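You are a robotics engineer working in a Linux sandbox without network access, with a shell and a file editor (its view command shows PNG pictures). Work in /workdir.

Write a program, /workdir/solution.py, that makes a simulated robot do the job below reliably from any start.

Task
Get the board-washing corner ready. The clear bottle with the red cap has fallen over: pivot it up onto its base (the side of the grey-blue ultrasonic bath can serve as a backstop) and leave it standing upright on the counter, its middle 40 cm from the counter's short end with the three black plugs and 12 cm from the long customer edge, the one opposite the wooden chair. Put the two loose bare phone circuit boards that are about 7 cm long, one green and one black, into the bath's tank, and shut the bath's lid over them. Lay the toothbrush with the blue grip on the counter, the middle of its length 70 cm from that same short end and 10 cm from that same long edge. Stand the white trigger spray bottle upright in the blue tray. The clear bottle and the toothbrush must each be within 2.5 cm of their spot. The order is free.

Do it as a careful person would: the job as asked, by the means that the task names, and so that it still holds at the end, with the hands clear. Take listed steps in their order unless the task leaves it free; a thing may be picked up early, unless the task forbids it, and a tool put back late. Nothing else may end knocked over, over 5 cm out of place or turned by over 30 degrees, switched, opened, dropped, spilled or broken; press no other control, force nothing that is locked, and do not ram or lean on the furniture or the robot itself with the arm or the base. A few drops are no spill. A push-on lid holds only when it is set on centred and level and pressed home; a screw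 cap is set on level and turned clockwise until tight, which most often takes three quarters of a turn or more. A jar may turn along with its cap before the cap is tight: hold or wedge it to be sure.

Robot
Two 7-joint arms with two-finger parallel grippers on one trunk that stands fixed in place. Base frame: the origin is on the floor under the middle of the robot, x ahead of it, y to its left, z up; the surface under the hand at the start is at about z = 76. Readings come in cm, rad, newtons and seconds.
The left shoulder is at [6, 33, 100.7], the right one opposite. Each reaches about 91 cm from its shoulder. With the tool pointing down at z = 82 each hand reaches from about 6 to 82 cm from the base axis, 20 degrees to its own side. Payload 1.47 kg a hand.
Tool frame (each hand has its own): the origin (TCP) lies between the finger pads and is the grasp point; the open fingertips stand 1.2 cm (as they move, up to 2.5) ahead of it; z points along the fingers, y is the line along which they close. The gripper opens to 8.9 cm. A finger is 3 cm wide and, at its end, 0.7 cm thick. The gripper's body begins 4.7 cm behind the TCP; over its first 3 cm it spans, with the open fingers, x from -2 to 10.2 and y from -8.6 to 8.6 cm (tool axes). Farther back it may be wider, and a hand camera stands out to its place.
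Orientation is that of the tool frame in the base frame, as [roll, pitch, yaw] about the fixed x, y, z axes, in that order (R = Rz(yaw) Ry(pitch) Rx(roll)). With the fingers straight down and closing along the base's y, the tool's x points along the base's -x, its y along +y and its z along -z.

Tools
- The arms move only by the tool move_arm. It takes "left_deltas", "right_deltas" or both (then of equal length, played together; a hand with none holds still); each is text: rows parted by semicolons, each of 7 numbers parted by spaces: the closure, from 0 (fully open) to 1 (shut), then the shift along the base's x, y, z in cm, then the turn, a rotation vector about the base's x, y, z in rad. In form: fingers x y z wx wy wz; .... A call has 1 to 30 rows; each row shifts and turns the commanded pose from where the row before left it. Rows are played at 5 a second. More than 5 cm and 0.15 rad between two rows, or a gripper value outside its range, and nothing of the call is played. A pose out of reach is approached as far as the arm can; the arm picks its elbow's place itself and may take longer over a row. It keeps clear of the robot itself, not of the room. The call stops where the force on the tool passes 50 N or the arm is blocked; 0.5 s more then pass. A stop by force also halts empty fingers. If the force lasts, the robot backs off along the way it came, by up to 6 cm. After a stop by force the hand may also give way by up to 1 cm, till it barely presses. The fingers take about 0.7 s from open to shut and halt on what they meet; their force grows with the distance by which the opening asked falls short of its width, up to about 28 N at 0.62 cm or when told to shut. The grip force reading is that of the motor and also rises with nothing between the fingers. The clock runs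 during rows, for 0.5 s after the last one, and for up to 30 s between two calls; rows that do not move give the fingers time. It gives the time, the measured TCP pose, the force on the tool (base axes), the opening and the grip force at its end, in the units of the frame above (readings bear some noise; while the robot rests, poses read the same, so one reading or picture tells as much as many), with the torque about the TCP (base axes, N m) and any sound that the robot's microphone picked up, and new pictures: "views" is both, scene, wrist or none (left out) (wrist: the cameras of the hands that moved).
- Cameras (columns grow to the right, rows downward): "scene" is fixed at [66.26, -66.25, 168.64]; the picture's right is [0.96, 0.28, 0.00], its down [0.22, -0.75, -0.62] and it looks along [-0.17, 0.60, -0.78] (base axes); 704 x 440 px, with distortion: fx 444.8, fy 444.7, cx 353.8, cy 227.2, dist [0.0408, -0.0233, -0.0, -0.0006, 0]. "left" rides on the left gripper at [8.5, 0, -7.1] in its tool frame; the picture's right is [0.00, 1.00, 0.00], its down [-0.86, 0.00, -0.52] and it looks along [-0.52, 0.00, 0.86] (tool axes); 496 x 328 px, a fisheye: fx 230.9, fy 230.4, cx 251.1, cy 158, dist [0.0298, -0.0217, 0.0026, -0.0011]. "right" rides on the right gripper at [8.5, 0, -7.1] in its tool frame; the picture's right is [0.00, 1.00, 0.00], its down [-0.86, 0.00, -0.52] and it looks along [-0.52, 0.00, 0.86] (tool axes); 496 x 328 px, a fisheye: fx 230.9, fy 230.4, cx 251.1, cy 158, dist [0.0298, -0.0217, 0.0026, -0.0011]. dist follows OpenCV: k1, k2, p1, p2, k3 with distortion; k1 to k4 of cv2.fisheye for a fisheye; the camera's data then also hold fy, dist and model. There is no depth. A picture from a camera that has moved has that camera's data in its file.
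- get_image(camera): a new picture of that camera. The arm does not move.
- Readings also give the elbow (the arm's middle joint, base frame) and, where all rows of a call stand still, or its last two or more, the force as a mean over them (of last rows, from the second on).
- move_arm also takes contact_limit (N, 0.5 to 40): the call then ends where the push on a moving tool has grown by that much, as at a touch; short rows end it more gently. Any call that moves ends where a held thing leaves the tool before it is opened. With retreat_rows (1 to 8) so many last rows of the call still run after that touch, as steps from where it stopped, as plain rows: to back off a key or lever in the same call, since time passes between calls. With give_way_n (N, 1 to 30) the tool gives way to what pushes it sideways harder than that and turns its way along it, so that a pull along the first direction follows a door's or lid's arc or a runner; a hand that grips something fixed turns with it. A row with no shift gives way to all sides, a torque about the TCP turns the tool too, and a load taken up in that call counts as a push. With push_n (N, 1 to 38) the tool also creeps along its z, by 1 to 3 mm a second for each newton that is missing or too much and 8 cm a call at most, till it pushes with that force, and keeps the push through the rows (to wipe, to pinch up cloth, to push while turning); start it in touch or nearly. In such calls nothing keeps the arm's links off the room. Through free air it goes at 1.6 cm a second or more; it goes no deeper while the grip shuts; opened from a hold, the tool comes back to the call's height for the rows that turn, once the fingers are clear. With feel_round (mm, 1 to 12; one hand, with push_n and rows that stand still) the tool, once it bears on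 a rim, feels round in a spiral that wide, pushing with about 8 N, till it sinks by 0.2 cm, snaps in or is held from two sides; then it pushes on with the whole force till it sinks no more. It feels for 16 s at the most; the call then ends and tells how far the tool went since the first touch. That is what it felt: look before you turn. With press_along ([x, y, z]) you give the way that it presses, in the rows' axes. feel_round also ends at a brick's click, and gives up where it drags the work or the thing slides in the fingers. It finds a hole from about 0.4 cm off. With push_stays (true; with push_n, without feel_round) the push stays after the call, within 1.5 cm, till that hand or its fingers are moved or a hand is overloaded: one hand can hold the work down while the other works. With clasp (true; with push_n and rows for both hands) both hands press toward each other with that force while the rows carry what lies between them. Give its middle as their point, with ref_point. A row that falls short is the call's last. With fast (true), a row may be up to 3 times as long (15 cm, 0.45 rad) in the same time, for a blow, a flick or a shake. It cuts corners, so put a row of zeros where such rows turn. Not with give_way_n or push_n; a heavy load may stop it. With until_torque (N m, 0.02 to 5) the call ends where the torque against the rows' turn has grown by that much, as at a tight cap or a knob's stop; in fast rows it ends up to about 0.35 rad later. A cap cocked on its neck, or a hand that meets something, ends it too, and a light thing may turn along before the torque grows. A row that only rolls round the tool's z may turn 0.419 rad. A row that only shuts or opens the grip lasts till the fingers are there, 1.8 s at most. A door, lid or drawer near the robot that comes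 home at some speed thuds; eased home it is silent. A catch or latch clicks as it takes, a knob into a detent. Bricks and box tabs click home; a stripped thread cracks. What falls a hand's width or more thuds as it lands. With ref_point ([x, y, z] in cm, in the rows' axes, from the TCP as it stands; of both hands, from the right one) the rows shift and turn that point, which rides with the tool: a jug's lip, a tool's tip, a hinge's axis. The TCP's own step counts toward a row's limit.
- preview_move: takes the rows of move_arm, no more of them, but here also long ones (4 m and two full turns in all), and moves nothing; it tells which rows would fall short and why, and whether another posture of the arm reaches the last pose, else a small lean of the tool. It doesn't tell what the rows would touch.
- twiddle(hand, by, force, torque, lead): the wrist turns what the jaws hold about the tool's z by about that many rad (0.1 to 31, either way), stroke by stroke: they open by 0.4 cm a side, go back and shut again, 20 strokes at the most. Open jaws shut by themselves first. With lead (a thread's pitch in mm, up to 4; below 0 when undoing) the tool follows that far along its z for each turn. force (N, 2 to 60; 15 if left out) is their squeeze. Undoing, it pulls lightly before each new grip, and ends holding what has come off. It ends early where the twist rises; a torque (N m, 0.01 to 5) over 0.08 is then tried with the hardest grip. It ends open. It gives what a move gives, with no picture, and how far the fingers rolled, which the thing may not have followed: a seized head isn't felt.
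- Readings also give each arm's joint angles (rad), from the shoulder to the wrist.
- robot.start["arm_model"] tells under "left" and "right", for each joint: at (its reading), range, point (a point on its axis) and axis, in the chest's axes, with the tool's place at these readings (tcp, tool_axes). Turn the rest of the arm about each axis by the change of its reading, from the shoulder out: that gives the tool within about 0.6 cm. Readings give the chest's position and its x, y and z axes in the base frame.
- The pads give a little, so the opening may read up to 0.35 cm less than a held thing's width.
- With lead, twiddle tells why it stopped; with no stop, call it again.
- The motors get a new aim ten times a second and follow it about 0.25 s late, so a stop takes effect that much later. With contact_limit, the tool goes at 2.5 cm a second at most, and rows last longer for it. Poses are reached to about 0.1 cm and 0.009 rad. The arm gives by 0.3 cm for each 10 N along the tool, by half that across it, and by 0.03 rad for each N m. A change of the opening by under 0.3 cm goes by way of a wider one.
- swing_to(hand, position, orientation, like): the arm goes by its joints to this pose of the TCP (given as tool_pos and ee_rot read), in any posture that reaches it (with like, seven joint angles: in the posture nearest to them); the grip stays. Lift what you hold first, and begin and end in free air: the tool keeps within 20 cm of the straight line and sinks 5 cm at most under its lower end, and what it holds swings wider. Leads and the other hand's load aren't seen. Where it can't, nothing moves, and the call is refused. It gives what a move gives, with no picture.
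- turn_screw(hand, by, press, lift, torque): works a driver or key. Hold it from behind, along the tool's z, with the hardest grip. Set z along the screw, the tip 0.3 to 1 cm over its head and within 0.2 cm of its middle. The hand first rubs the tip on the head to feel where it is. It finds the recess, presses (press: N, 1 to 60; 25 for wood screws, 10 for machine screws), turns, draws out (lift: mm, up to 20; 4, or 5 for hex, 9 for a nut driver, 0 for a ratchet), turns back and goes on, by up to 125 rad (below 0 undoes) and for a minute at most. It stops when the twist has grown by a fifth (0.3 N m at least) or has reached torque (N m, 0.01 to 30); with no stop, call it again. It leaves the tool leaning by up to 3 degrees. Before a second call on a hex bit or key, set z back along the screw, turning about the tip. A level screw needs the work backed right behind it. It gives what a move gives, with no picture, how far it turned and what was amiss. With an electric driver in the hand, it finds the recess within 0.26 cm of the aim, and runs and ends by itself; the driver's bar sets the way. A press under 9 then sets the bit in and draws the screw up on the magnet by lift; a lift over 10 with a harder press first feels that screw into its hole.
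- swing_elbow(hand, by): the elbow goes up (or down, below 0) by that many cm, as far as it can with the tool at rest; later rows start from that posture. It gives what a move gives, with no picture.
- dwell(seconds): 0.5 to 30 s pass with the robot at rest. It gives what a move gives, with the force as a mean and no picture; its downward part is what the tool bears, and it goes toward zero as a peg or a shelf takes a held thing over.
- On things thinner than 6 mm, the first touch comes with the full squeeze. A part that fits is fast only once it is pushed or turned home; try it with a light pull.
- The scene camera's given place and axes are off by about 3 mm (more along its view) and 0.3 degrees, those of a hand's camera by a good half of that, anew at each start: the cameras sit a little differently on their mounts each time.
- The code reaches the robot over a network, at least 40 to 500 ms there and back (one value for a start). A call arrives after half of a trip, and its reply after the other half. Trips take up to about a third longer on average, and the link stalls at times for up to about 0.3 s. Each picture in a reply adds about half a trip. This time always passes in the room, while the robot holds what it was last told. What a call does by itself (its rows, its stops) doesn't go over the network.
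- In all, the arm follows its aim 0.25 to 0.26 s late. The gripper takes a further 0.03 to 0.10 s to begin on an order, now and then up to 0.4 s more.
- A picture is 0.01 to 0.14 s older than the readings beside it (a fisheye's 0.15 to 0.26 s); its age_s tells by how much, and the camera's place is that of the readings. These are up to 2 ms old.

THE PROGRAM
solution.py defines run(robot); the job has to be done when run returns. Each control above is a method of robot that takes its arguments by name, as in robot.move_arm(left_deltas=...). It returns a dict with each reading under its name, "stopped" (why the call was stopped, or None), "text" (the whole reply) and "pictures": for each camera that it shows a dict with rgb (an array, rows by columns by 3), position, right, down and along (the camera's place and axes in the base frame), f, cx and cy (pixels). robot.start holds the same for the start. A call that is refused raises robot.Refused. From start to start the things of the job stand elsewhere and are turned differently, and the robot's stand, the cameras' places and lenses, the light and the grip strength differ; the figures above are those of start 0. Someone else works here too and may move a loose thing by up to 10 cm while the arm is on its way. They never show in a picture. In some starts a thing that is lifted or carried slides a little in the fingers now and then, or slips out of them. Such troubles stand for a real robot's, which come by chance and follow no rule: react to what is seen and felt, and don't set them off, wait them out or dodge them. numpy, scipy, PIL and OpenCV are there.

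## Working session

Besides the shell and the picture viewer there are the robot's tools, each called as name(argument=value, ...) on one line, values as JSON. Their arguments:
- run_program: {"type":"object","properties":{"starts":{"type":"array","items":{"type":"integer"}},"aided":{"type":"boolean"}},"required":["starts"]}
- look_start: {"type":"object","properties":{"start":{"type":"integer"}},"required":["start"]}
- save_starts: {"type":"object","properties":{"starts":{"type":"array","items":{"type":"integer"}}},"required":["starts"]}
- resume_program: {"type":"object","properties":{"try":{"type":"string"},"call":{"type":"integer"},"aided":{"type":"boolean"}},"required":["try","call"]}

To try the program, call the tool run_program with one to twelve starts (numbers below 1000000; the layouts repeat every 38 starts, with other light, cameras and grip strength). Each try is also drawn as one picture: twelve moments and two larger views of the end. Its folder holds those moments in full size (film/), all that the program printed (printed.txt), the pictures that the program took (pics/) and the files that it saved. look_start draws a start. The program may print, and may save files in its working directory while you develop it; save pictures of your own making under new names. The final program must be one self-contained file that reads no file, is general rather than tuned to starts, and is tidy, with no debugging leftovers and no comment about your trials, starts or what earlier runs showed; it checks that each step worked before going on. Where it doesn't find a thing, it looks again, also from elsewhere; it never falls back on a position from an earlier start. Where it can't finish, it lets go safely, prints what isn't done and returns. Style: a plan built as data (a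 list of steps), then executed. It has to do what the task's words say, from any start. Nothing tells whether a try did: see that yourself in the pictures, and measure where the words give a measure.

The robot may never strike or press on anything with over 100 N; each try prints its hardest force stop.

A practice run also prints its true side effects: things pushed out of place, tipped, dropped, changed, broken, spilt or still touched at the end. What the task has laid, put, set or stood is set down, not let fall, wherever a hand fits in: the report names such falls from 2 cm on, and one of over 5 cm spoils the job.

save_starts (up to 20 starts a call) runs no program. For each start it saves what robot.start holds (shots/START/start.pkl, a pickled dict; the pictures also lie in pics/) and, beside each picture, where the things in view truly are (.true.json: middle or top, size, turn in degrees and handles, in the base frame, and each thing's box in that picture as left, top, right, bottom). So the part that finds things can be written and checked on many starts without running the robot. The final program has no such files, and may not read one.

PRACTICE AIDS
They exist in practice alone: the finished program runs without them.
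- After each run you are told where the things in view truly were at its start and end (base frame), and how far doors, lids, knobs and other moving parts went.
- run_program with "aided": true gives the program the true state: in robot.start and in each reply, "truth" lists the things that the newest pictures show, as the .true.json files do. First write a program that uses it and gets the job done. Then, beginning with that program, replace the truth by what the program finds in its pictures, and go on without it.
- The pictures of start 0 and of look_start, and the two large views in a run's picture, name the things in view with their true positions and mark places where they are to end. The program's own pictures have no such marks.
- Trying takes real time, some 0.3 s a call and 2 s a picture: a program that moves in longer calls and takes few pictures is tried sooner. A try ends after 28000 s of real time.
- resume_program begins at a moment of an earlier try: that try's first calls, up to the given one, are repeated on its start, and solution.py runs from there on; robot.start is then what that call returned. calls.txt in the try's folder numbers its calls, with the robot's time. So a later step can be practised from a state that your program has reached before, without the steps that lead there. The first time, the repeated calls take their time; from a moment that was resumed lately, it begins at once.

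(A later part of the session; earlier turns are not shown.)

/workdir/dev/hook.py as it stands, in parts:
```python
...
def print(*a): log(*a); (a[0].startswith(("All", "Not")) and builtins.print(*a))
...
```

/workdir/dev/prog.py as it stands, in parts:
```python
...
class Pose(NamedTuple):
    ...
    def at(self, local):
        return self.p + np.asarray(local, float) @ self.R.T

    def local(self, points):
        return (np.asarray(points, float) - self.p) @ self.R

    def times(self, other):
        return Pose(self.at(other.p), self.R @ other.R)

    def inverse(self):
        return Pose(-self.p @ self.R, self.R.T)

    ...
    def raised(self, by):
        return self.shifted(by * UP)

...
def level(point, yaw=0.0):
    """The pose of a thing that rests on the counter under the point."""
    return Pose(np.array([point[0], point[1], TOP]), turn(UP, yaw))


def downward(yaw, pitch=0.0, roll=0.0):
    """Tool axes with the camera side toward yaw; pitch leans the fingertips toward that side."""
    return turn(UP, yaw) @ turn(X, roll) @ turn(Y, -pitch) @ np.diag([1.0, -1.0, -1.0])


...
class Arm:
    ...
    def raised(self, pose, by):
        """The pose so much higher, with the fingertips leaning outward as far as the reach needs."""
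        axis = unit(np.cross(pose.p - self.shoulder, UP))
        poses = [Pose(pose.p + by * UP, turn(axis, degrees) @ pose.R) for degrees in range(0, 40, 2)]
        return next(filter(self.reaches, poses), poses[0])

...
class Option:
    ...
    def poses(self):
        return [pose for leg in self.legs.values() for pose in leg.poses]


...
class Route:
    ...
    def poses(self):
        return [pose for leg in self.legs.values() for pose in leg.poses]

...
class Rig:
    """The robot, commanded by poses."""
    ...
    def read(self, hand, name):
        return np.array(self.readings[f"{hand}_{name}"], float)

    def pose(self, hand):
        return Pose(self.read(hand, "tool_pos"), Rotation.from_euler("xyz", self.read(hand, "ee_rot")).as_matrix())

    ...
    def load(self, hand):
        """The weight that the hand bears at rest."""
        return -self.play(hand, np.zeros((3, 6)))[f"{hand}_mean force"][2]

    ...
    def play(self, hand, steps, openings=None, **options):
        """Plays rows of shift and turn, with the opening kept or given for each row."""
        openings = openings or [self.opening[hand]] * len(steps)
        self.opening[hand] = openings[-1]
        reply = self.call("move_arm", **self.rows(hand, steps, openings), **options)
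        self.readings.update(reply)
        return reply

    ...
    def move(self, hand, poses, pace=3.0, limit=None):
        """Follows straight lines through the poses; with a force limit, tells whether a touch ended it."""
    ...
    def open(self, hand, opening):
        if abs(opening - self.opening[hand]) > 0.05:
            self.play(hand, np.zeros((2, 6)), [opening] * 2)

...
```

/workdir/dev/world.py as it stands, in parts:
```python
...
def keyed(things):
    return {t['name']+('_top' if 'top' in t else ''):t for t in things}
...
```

```bash
cd /workdir; cat runs/028_start158/res.txt
```

```text
-3.6 23 1.35 w 2.52 f26 load 8 T 0.12 held tilt 6 6 dz 0.4 moved [-2.5 -0.2] tilt 0 Fz -0.2
-3.3 23 1.35 w 2.43 f27 load 8 T 0.21 held tilt 0 1 dz 0.1 moved [-0.6  0.1] tilt 0 Fz -0.1
-3.0 23 1.35 w 2.36 f26 load 8 T 0.23 held tilt 0 0 dz 0.1 moved [ 0. -0.] tilt 0 Fz 0.1
-2.7 23 1.35 w 2.31 f27 load 8 T 0.26 held tilt 0 0 dz 0.0 moved [ 0.1 -0.1] tilt 0 Fz -0.2
-2.4 23 1.35 w 2.83 f27 load 8 T 0.11 held tilt 4 4 dz 0.3 moved [-1.3 -0.1] tilt 0 Fz -0.2
2.4 23 1.35 w 2.36 f26 load 8 T 0.21 held tilt 0 0 dz 0.2 moved [-0.  0.] tilt 0 Fz -0.1
2.7 23 1.35 w 2.34 f27 load 8 T 0.21 held tilt 1 2 dz 0.2 moved [ 0.8 -0. ] tilt 0 Fz 0.1
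3.0 23 1.35 w 2.37 f26 load 8 T 0.24 held tilt 2 2 dz 0.2 moved [1.1 0.2] tilt 0 Fz 0.1
-3.3 23 2.05 w 2.32 f12 load 8 T 0.11 held tilt 9 8 dz 0.7 moved [-3.3  0.1] tilt 0 Fz 0.0
-3.0 23 2.05 w 2.33 f11 load 8 T 0.16 held tilt 2 1 dz 0.1 moved [-0.6  0.1] tilt 0 Fz -0.2
2.8 23 2.05 w 2.35 f14 load 8 T 0.07 held tilt 10 10 dz 0.9 moved [4.2 0. ] tilt 0 Fz 0.0
-3.2 23 1.35 w 2.41 f27 load 8 T 0.20 held tilt 1 1 dz 0.1 moved [-0.5  0.1] tilt 0 Fz -0.2
```

```bash
cd /workdir; cat > solution.py <<'E'
import sys; sys.path.insert(0,'/workdir/dev')
import numpy as np, prog as P, world
from prog import *
def run(robot):
    import pickle
    s0=pickle.load(open('/workdir/shots/13/start.pkl','rb'))
    robot.start.setdefault('arm_model', s0['arm_model'])
    rig=Rig(robot); h='right'; rig.opening[h]=1.65
    def show(label):
        r=rig.play(h,np.zeros((3,6)),views='scene')
        t={x['name']+str('top' in x):x for x in r['truth']}
        print(label,'z',r['right_tool_pos'][2], 'F',r.get('right_mean force'), 'w',r['right_grip_width'], [(v.get('centre'),v.get('tilt')) for k,v in t.items() if k in ('alcohol sprayFalse','blue parts trayFalse')])
        return -r['right_mean force'][2]
    home=rig.pose(h)
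    def to(w,dz):
        rig.move(h,[home.raised(dz)],0.3); rig.open(h,w)
    def stuck(label):
        show(label); p=rig.pose(h)
        rig.move(h,[p.raised(0.9)],0.2,2.0); load=show('   check'); rig.move(h,[p],0.3)
        return load>1
    to(4.0,-0.15); to(5.2,-0.35); to(6.4,-0.55)
    if not stuck('open, lowered'): return
    to(6.4,-1.0)
    if not stuck('pressed'): return
    to(7.6,-1.0); to(8.9,-1.4)
    if not stuck('wide'): return
    to(7.0,-0.8); to(5,-0.3); to(1.65,0); show('squeezed'); to(5,-0.3); to(6.4,-0.55)
    if not stuck('again'): return
E
```

```text
(no output)
```

resume_program(try="017_start165", call=149, aided=true)

```text
start 165: the program ran to its end; ended at 400 s after 10 calls; force stops 0; side effects: none; picture: runs/029_start165/film.png
truly, at the start (base frame, cm): bath fluid bottle middle [52.8, 19.9, 79.2], turned 90.0 degrees; customer side top [47.5, -28.0, 76.0], turned 90.0 degrees; corroded green phone board middle [41.3, 31.4, 76.1], turned -75.0 degrees; ultrasonic tank top [68.5, 20.0, 81.3], turned 90.0 degrees; corroded black phone board middle [55.8, 27.3, 76.1], turned 22.0 degrees; bath lid middle [62.2, 20.0, 91.7], turned to 100.0 degrees (shut 0.0, open 100.0); board brush middle [72.5, -15.0, 76.8], turned 82.0 degrees; alcohol spray middle [55.5, -60.1, 89.5], turned -88.0 degrees; blue parts tray top [56.3, -15.7, 76.3], turned 87.0 degrees; lid middle [43.6, 19.9, 79.1], turned 90.0 degrees; blue parts tray middle [56.3, -15.7, 76.8], turned 87.0 degrees; black phone battery middle [66.0, -12.5, 76.3], turned 86.0 degrees
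truly, at the end (base frame, cm): bath fluid bottle middle [47.2, 12.0, 85.9], turned 4.0 degrees; customer side top [47.5, -28.0, 76.0], turned 90.0 degrees; bath lid middle [69.0, 20.0, 86.3], turned to -0.0 degrees (shut 0.0, open 100.0); board brush middle [45.3, -18.1, 76.8], turned 81.0 degrees; alcohol spray middle [55.6, -15.6, 89.9], turned -96.0 degrees; blue parts tray top [56.3, -15.7, 76.3], turned 87.0 degrees; alcohol spray trigger middle [56.1, -11.9, 98.9], turned to -0.0 degrees (shut 0.0, open 20.0); blue parts tray middle [56.3, -15.7, 76.8], turned 87.0 degrees; black phone battery middle [66.0, -12.5, 76.3], turned 86.0 degrees; white phone battery middle [67.3, -20.0, 76.3], turned 99.0 degrees; blue phone battery middle [66.5, -2.5, 76.3], turned 104.0 degrees; solder reel middle [71.8, -27.5, 77.5], turned 90.0 degrees; lid middle [47.2, 12.0, 95.0], turned 4.0 degrees; dead camera module middle [66.1, -33.9, 76.7], turned -180.0 degrees; steel tweezers middle [76.3, -9.8, 76.4], turned 76.0 degrees; tweezer leg middle [76.7, -10.1, 76.4], turned to -0.0 degrees (shut 0.0, open 3.0)
truly, parts that move: bath lid turns from 0 (shut) to 100 (open) degrees: 100 at the start, -0 to 100 on the way, -0 at the end; alcohol spray trigger turns from 0 (shut) to 20 (open) degrees: -0 at the start, -0 to -0 on the way, -0 at the end; tweezer leg turns from 0 (shut) to 3 (open) degrees: -0 at the start, -0 to -0 on the way, -0 at the end
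open, lowered z 98.96 F [0.04, -0.14, 0.11] w 6.37 [([55.6, -15.6, 89.9], 0), ([56.3, -15.7, 76.8], 0)]
   check z 99.86 F [-0.32, 0.1, 0.04] w 6.37 [([55.6, -15.6, 89.9], 0), ([56.3, -15.7, 76.8], 0)]
```

```bash
cd /workdir; cat > solution.py <<'E'
import sys; sys.path.insert(0,'/workdir/dev')
import numpy as np, prog as P, world
from prog import *
def run(robot):
    import pickle
    s0=pickle.load(open('/workdir/shots/6/start.pkl','rb'))
    robot.start.setdefault('arm_model', s0['arm_model'])
    rig=Rig(robot); h='right'; rig.opening[h]=6.4
    def truth(v='scene'):
        r=rig.play(h,np.zeros((2,6)),views=v)
        T=world.keyed(r['truth']); t=[x for x in r['truth'] if x['name']=='alcohol spray'][0]
        return world.poses(P,T)['sprayer'], t, r
    rng=np.random.default_rng(3)
    sp,t,r=truth(); homes=[level((48,-55),-130),level((47,-66),-160)]
    out=[]
    for k in range(60):
        z,ask=23.2,1.65
        e=rng.uniform(-1,1,4)*(0.35,0.25,0.15,6)
        goal=Pose(sp.at((e[0],e[1],z+e[2])),downward(sp.yaw+180+e[3]))
        try:
            rig.move(h,[goal],1.0)
            rig.play(h,np.zeros((6,6)),[5.2,4,max(ask,2.85),ask,ask,ask])
            end=homes[k%2].times(sp.inverse().times(goal))
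            rig.move(h,[goal.raised(0.9),end.raised(0.9),end.raised(3)],0.5); load=rig.load(h)
            rig.move(h,[end.raised(0.6)],1.0,3.5) or rig.move(h,[end.raised(-1.5)],0.25,3.5)
            dz=rig.pose(h).p[2]-end.p[2]; before=rig.pose(h).times(goal.inverse().times(sp))
            steps=np.zeros((7,6)); steps[[0,2,4],2]=-0.2
            rig.play(h,steps,[ask,4,4,5.2,5.2,6.4,6.4]); f=rig.read(h,'wrist_force')[2]
            caught=rig.move(h,[rig.pose(h).raised(1.5)],0.5,3)
            sp,t,r=truth()
        except Trouble as tr: print(tr); break
        out.append((abs(before.local(sp.p)[1]),'%.1f/%d/%.0f%s'%(before.local(sp.p)[1],t['tilt'],f,' CAUGHT %s'%r['right_mean force'] if caught else '')))
        if t['tilt']>10: break
    open('res.txt','w').write('  '.join(o[1] for o in sorted(out)))
E
```

```text
(no output)
```

resume_program(try="019_start158", call=152, aided=true)

```text
start 158: the program ran to its end; ended at 1591 s after 579 calls; force stops 0; side effects: none; picture: runs/030_start158/film.png
truly, at the start (base frame, cm): bath fluid bottle middle [52.8, 14.9, 79.2], turned 90.0 degrees; customer side top [47.5, -33.0, 76.0], turned 90.0 degrees; corroded green phone board middle [56.8, 21.0, 76.1], turned 161.0 degrees; ultrasonic tank top [68.5, 15.0, 81.3], turned 90.0 degrees; corroded black phone board middle [54.4, 31.8, 76.1], turned 1.0 degrees; bath lid middle [62.2, 15.0, 91.7], turned to 100.0 degrees (shut 0.0, open 100.0); board brush middle [72.5, -20.0, 76.8], turned 82.0 degrees; alcohol spray middle [47.7, -72.3, 89.5], turned -165.0 degrees; blue parts tray top [57.0, -17.0, 76.3], turned 90.0 degrees; lid middle [43.6, 14.9, 79.1], turned 90.0 degrees; blue parts tray middle [57.0, -17.0, 76.8],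 turned 90.0 degrees
truly, at the end (base frame, cm): bath fluid bottle middle [47.4, 6.8, 85.9], turned 3.0 degrees; customer side top [47.5, -33.0, 76.0], turned 90.0 degrees; bath lid middle [69.0, 15.0, 86.3], turned to -0.0 degrees (shut 0.0, open 100.0); board brush middle [45.5, -23.2, 76.8], turned 82.0 degrees; alcohol spray middle [47.6, -65.9, 89.5], turned -160.0 degrees; blue parts tray top [57.0, -17.0, 76.3], turned 90.0 degrees; alcohol spray trigger middle [51.0, -64.7, 98.5], turned to -0.0 degrees (shut 0.0, open 20.0); grey tip box middle [73.6, -65.1, 77.3], turned 90.0 degrees; yellow iron card middle [76.1, -63.9, 78.7], its own corners [[79.9, -72.3, 78.7], [79.8, -55.3, 78.6], [72.3, -55.4, 78.7], [72.4, -72.4, 78.7]], 100% lying open; dead sim holder middle [65.2, -41.4, 76.5], turned -60.0 degrees; fume fan middle [65.5, -95.0, 82.2], turned 90.0 degrees; fan key middle [67.6, -90.8, 77.5], slid to -0.0 (shut 0.0, open 0.2); glue carton middle [79.5, -61.6, 77.9], turned 71.0 degrees; steel scrap dish middle [66.5, -40.5, 77.1], turned 90.0 degrees; small battery box middle [75.0, -50.1, 76.5], turned 74.0 degrees; dead vibration motor middle [68.1, -40.9, 76.5], turned 60.0 degrees
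truly, parts that move: bath lid turns from 0 (shut) to 100 (open) degrees: 100 at the start, -0 to 100 on the way, -0 at the end; alcohol spray trigger turns from 0 (shut) to 20 (open) degrees: -0 at the start, -0 to -0 on the way, -0 at the end; fan key slides from 0 (shut) to 2 (open) mm: -0 at the start, -0 to -0 on the way, -0 at the end
```

```bash
cd /workdir; cat runs/030_start158/res.txt
```

```text
0.0/0/0  0.0/0/0  -0.0/0/0  -0.0/0/-0  -0.0/0/1  0.0/0/0  0.0/0/0  0.0/0/-1  -0.0/0/-0  0.0/0/0  -0.0/0/-1  -0.0/0/-1  0.0/0/-0  0.0/0/-0  -0.0/0/0  0.0/0/0  0.0/0/-1  -0.0/0/-0  0.0/0/1  0.0/0/-0  0.0/0/-1  0.0/0/0  0.0/0/-0  0.0/0/-0  -0.0/0/-0  0.0/0/-0  -0.0/0/0  0.1/0/0  0.1/0/-0  -0.1/0/-0  0.1/0/0  -0.1/0/-0  0.1/0/1  0.1/0/-0  0.1/0/0  -0.1/0/-0  0.1/0/-0  -0.1/0/0  0.1/0/0  0.1/0/-0  0.1/0/0  0.1/0/0  0.1/0/-0  0.1/0/-0  -0.1/0/0  -0.1/0/0  -0.1/0/-1  0.1/0/0  0.1/0/-0  -0.1/0/-0  0.1/0/0  0.1/0/-0  0.2/0/-0  -0.2/0/0  0.2/0/0  -0.2/0/0  0.2/0/-0  0.2/0/0  -0.2/0/-1  0.4/0/-0
```

```bash
cd /workdir; for s in 177 183; do echo "#### $s"; sed -n '/INJECT/,$p' runs/025_start$s/log.txt | grep -v "kept\|brush\|bottle \|bath\|board\|look\|lim   *$" | sed 's/ q \[[^]]*\]//' | cut -c1-150 | head -42; done
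```

```text
#### 177
  INJECT sprayer at 49.2 of 61.8 (lift 0.8)
    #41 mo r t128 [58.25, -21.54, 102.69] F [0.5, -0.5, -7.6] w 2.39 lim 5.739999999999999  
    #43 mo r t131 [58.34, -21.43, 104.13] F [-0.4, -0.2, -7.6] w 2.39 lim 5.739999999999999  
    #45 mo r t134 [58.67, -19.79, 104.24] F [0.2, -0.4, -0.3] w 2.89 lim 5.739999999999999 TOUCH 
    #49 mo r t140 [58.24, -21.44, 104.25] F [-0.9, 0.2, -5.9] w 2.37 lim 3.5 TOUCH 
    #50 mo r t141 [58.26, -21.46, 104.25] F [-0.2, 0.9, -5.7] w 2.37 lim 1.5 TOUCH 
      track tray m0.17 sh1.00 d0.80 [62.65 -2.6  76.  ] 81 err [0.05 0.1  0.  ] 1 0.2s
      detect sprayer m0.09 sh0.81 d2.06 [ 57.16 -22.36  76.  ] -86 err [-0.17 -0.21  0.  ] -0 2.5s
      track sprayer m0.15 sh1.00 d0.69 [ 57.72 -22.2   76.  ] -83 err [ 0.39 -0.05  0.  ] 3 0.7s
    #62 preview every row is in reach
    #64 mo r t170 [57.7, -21.63, 101.91] F [-0.4, 0.5, 0.3] w 6.4 lim 3  
    #68 mo r t178 [59.11, -16.54, 102.99] F [0.4, 0.7, -8.3] w 2.38 lim 5.739999999999999  
    #70 mo r t180 [58.96, -16.48, 104.39] F [0.2, 0.1, -7.3] w 2.38 lim 5.739999999999999  
    #72 mo r t188 [62.65, -1.99, 104.26] F [0.3, -0.2, -8.1] w 2.38 lim 5.739999999999999  
    #77 mo r t194 [62.65, -2.0, 104.27] F [-0.04, -0.01, -7.94] w 2.38 lim 5.739999999999999  
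    #79 mo r t196 [62.68, -1.97, 104.31] F [0.7, 0.2, -8.0] w 2.38 lim 5.739999999999999  
    #81 mo r t199 [62.77, -2.01, 104.28] F [-0.3, 0.1, -8.4] w 2.38 lim 5.739999999999999  
    #83 mo r t201 [62.78, -2.07, 102.98] F [0.4, -0.3, -8.3] w 2.38 lim 3.5  
    #84 mo r t203 [62.8, -2.02, 102.29] F [-0.2, -0.4, -5.8] w 2.38 lim 3.5 TOUCH 
== inspect the work (real 317 s)
      track sprayer m0.20 sh0.84 d0.62 [63.17 -2.32 76.  ] -97 err [0.44 0.12 0.  ] 3 0.9s
== draw the arms back (real 325 s)
All steps are done.
#### 183
  INJECT sprayer at 36.6 of 41.8 (lift 0.8)
    #40 mo r t126 [46.22, -44.93, 102.92] F [0.4, -0.5, -7.3] w 2.38 lim 5.739999999999999  
    #42 mo r t136 [55.56, -25.72, 102.67] F [-0.3, 0.2, -8.4] w 2.38 lim 5.739999999999999  
    #44 mo r t139 [55.54, -25.66, 104.05] F [0.0, -0.2, -8.2] w 2.38 lim 5.739999999999999  
    #46 mo r t145 [59.78, -17.26, 104.12] F [-0.6, -0.5, -0.3] w 2.76 lim 5.739999999999999 TOUCH 
      track tray None 0.1s
      detect tray None 0.3s
      detect sprayer m0.18 sh0.84 d0.63 [ 61.12 -11.72  76.  ] -104 err [0.35 0.01 0.  ] 3 1.9s
      detect tray None 0.3s
      track sprayer m0.17 sh0.88 d0.63 [ 61.2  -11.72  76.  ] -104 err [0.43 0.01 0.  ] 3 0.5s
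      detect tray None 0.3s
      track tray m0.09 sh0.36 d2.00 [ 61.95 -10.5   76.  ] 90 err [-0.25  0.2   0.  ] 2 0.1s
      track sprayer m0.16 sh1.00 d0.65 [ 60.96 -11.8   76.  ] -102 err [ 0.19 -0.07  0.  ] 5 0.5s
      detect tray None 0.5s
      detect tray None 0.3s
      track sprayer m0.05 sh1.00 d2.44 [ 60.64 -13.64  76.  ] -105 err [-0.13 -1.91  0.  ] 2 BAD 0.9s
      track tray None 0.2s
      detect tray None 0.7s
      track sprayer m0.03 sh1.00 d1.05 [ 60.88 -11.72  76.  ] -104 err [0.11 0.01 0.  ] 3 0.9s
      detect tray None 0.4s
      track sprayer None 0.5s
      detect sprayer None 2.3s
      detect tray m0.11 sh0.43 d2.83 [ 62.15 -10.45  76.  ] 87 err [-0.05  0.25  0.  ] -0 stale 0.5s
      detect tray None 0.4s
== inspect the work (real 393 s)
      detect tray None 0.6s
      track sprayer m0.18 sh0.86 d0.62 [ 61.2  -11.88  76.  ] -103 err [ 0.43 -0.15  0.  ] 4 0.8s
      detect tray None 0.3s
      track sprayer m0.18 sh0.85 d0.63 [ 61.12 -11.72  76.  ] -104 err [0.35 0.01 0.  ] 3 0.4s
      detect tray None 0.3s
      track sprayer m0.17 sh0.88 d0.63 [ 61.2  -11.72  76.  ] -104 err [0.43 0.01 0.  ] 3 0.5s
      detect tray None 0.3s
      detect tray m0.08 sh0.36 d1.96 [ 61.95 -10.45  76.  ] 90 err [-0.25  0.25  0.  ] 2 0.3s
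      track sprayer m0.16 sh1.00 d0.65 [ 60.96 -11.8   76.  ] -102 err [ 0.19 -0.07  0.  ] 5 0.5s
      detect tray None 0.6s
      detect tray None 0.3s
      track sprayer None 0.4s
      detect sprayer None 1.6s
      detect tray None 0.3s
      track sprayer m0.04 sh1.00 d2.44 [ 60.64 -13.64  76.  ] -105 err [-0.13 -1.91  0.  ] 2 BAD 0.6s
      track sprayer m0.05 sh1.00 d2.44 [ 60.64 -13.64  76.  ] -104 err [-0.13 -1.91  0.  ] 3 BAD 0.5s
      detect tray None 0.8s
```

```bash
cd /workdir; ls; wc -l src/*; cat dev/build.py
```

```text
dev
pics
runs
shots
solution.py
src
start0
v
  115 src/10_geometry.py
  161 src/20_shapes.py
  247 src/30_planning.py
  320 src/35_options.py
  109 src/40_rig.py
  397 src/50_vision.py
  422 src/70_job.py
   56 src/80_plan.py
 1827 total
import sys,glob
mode=sys.argv[1] if len(sys.argv)>1 else ''
src=''.join(open(f).read() for f in sorted(glob.glob('/workdir/src/*.py'))).rstrip()+'\n'
open('/workdir/dev/prog.py','w').write(src)
if mode=='lib': sys.exit()
if mode: src+=f'\n\nMODE={mode!r}\n'+open('/workdir/dev/hook.py').read()
open('/workdir/solution.py','w').write(src)
print(len(src.split('\n')),'lines')
```

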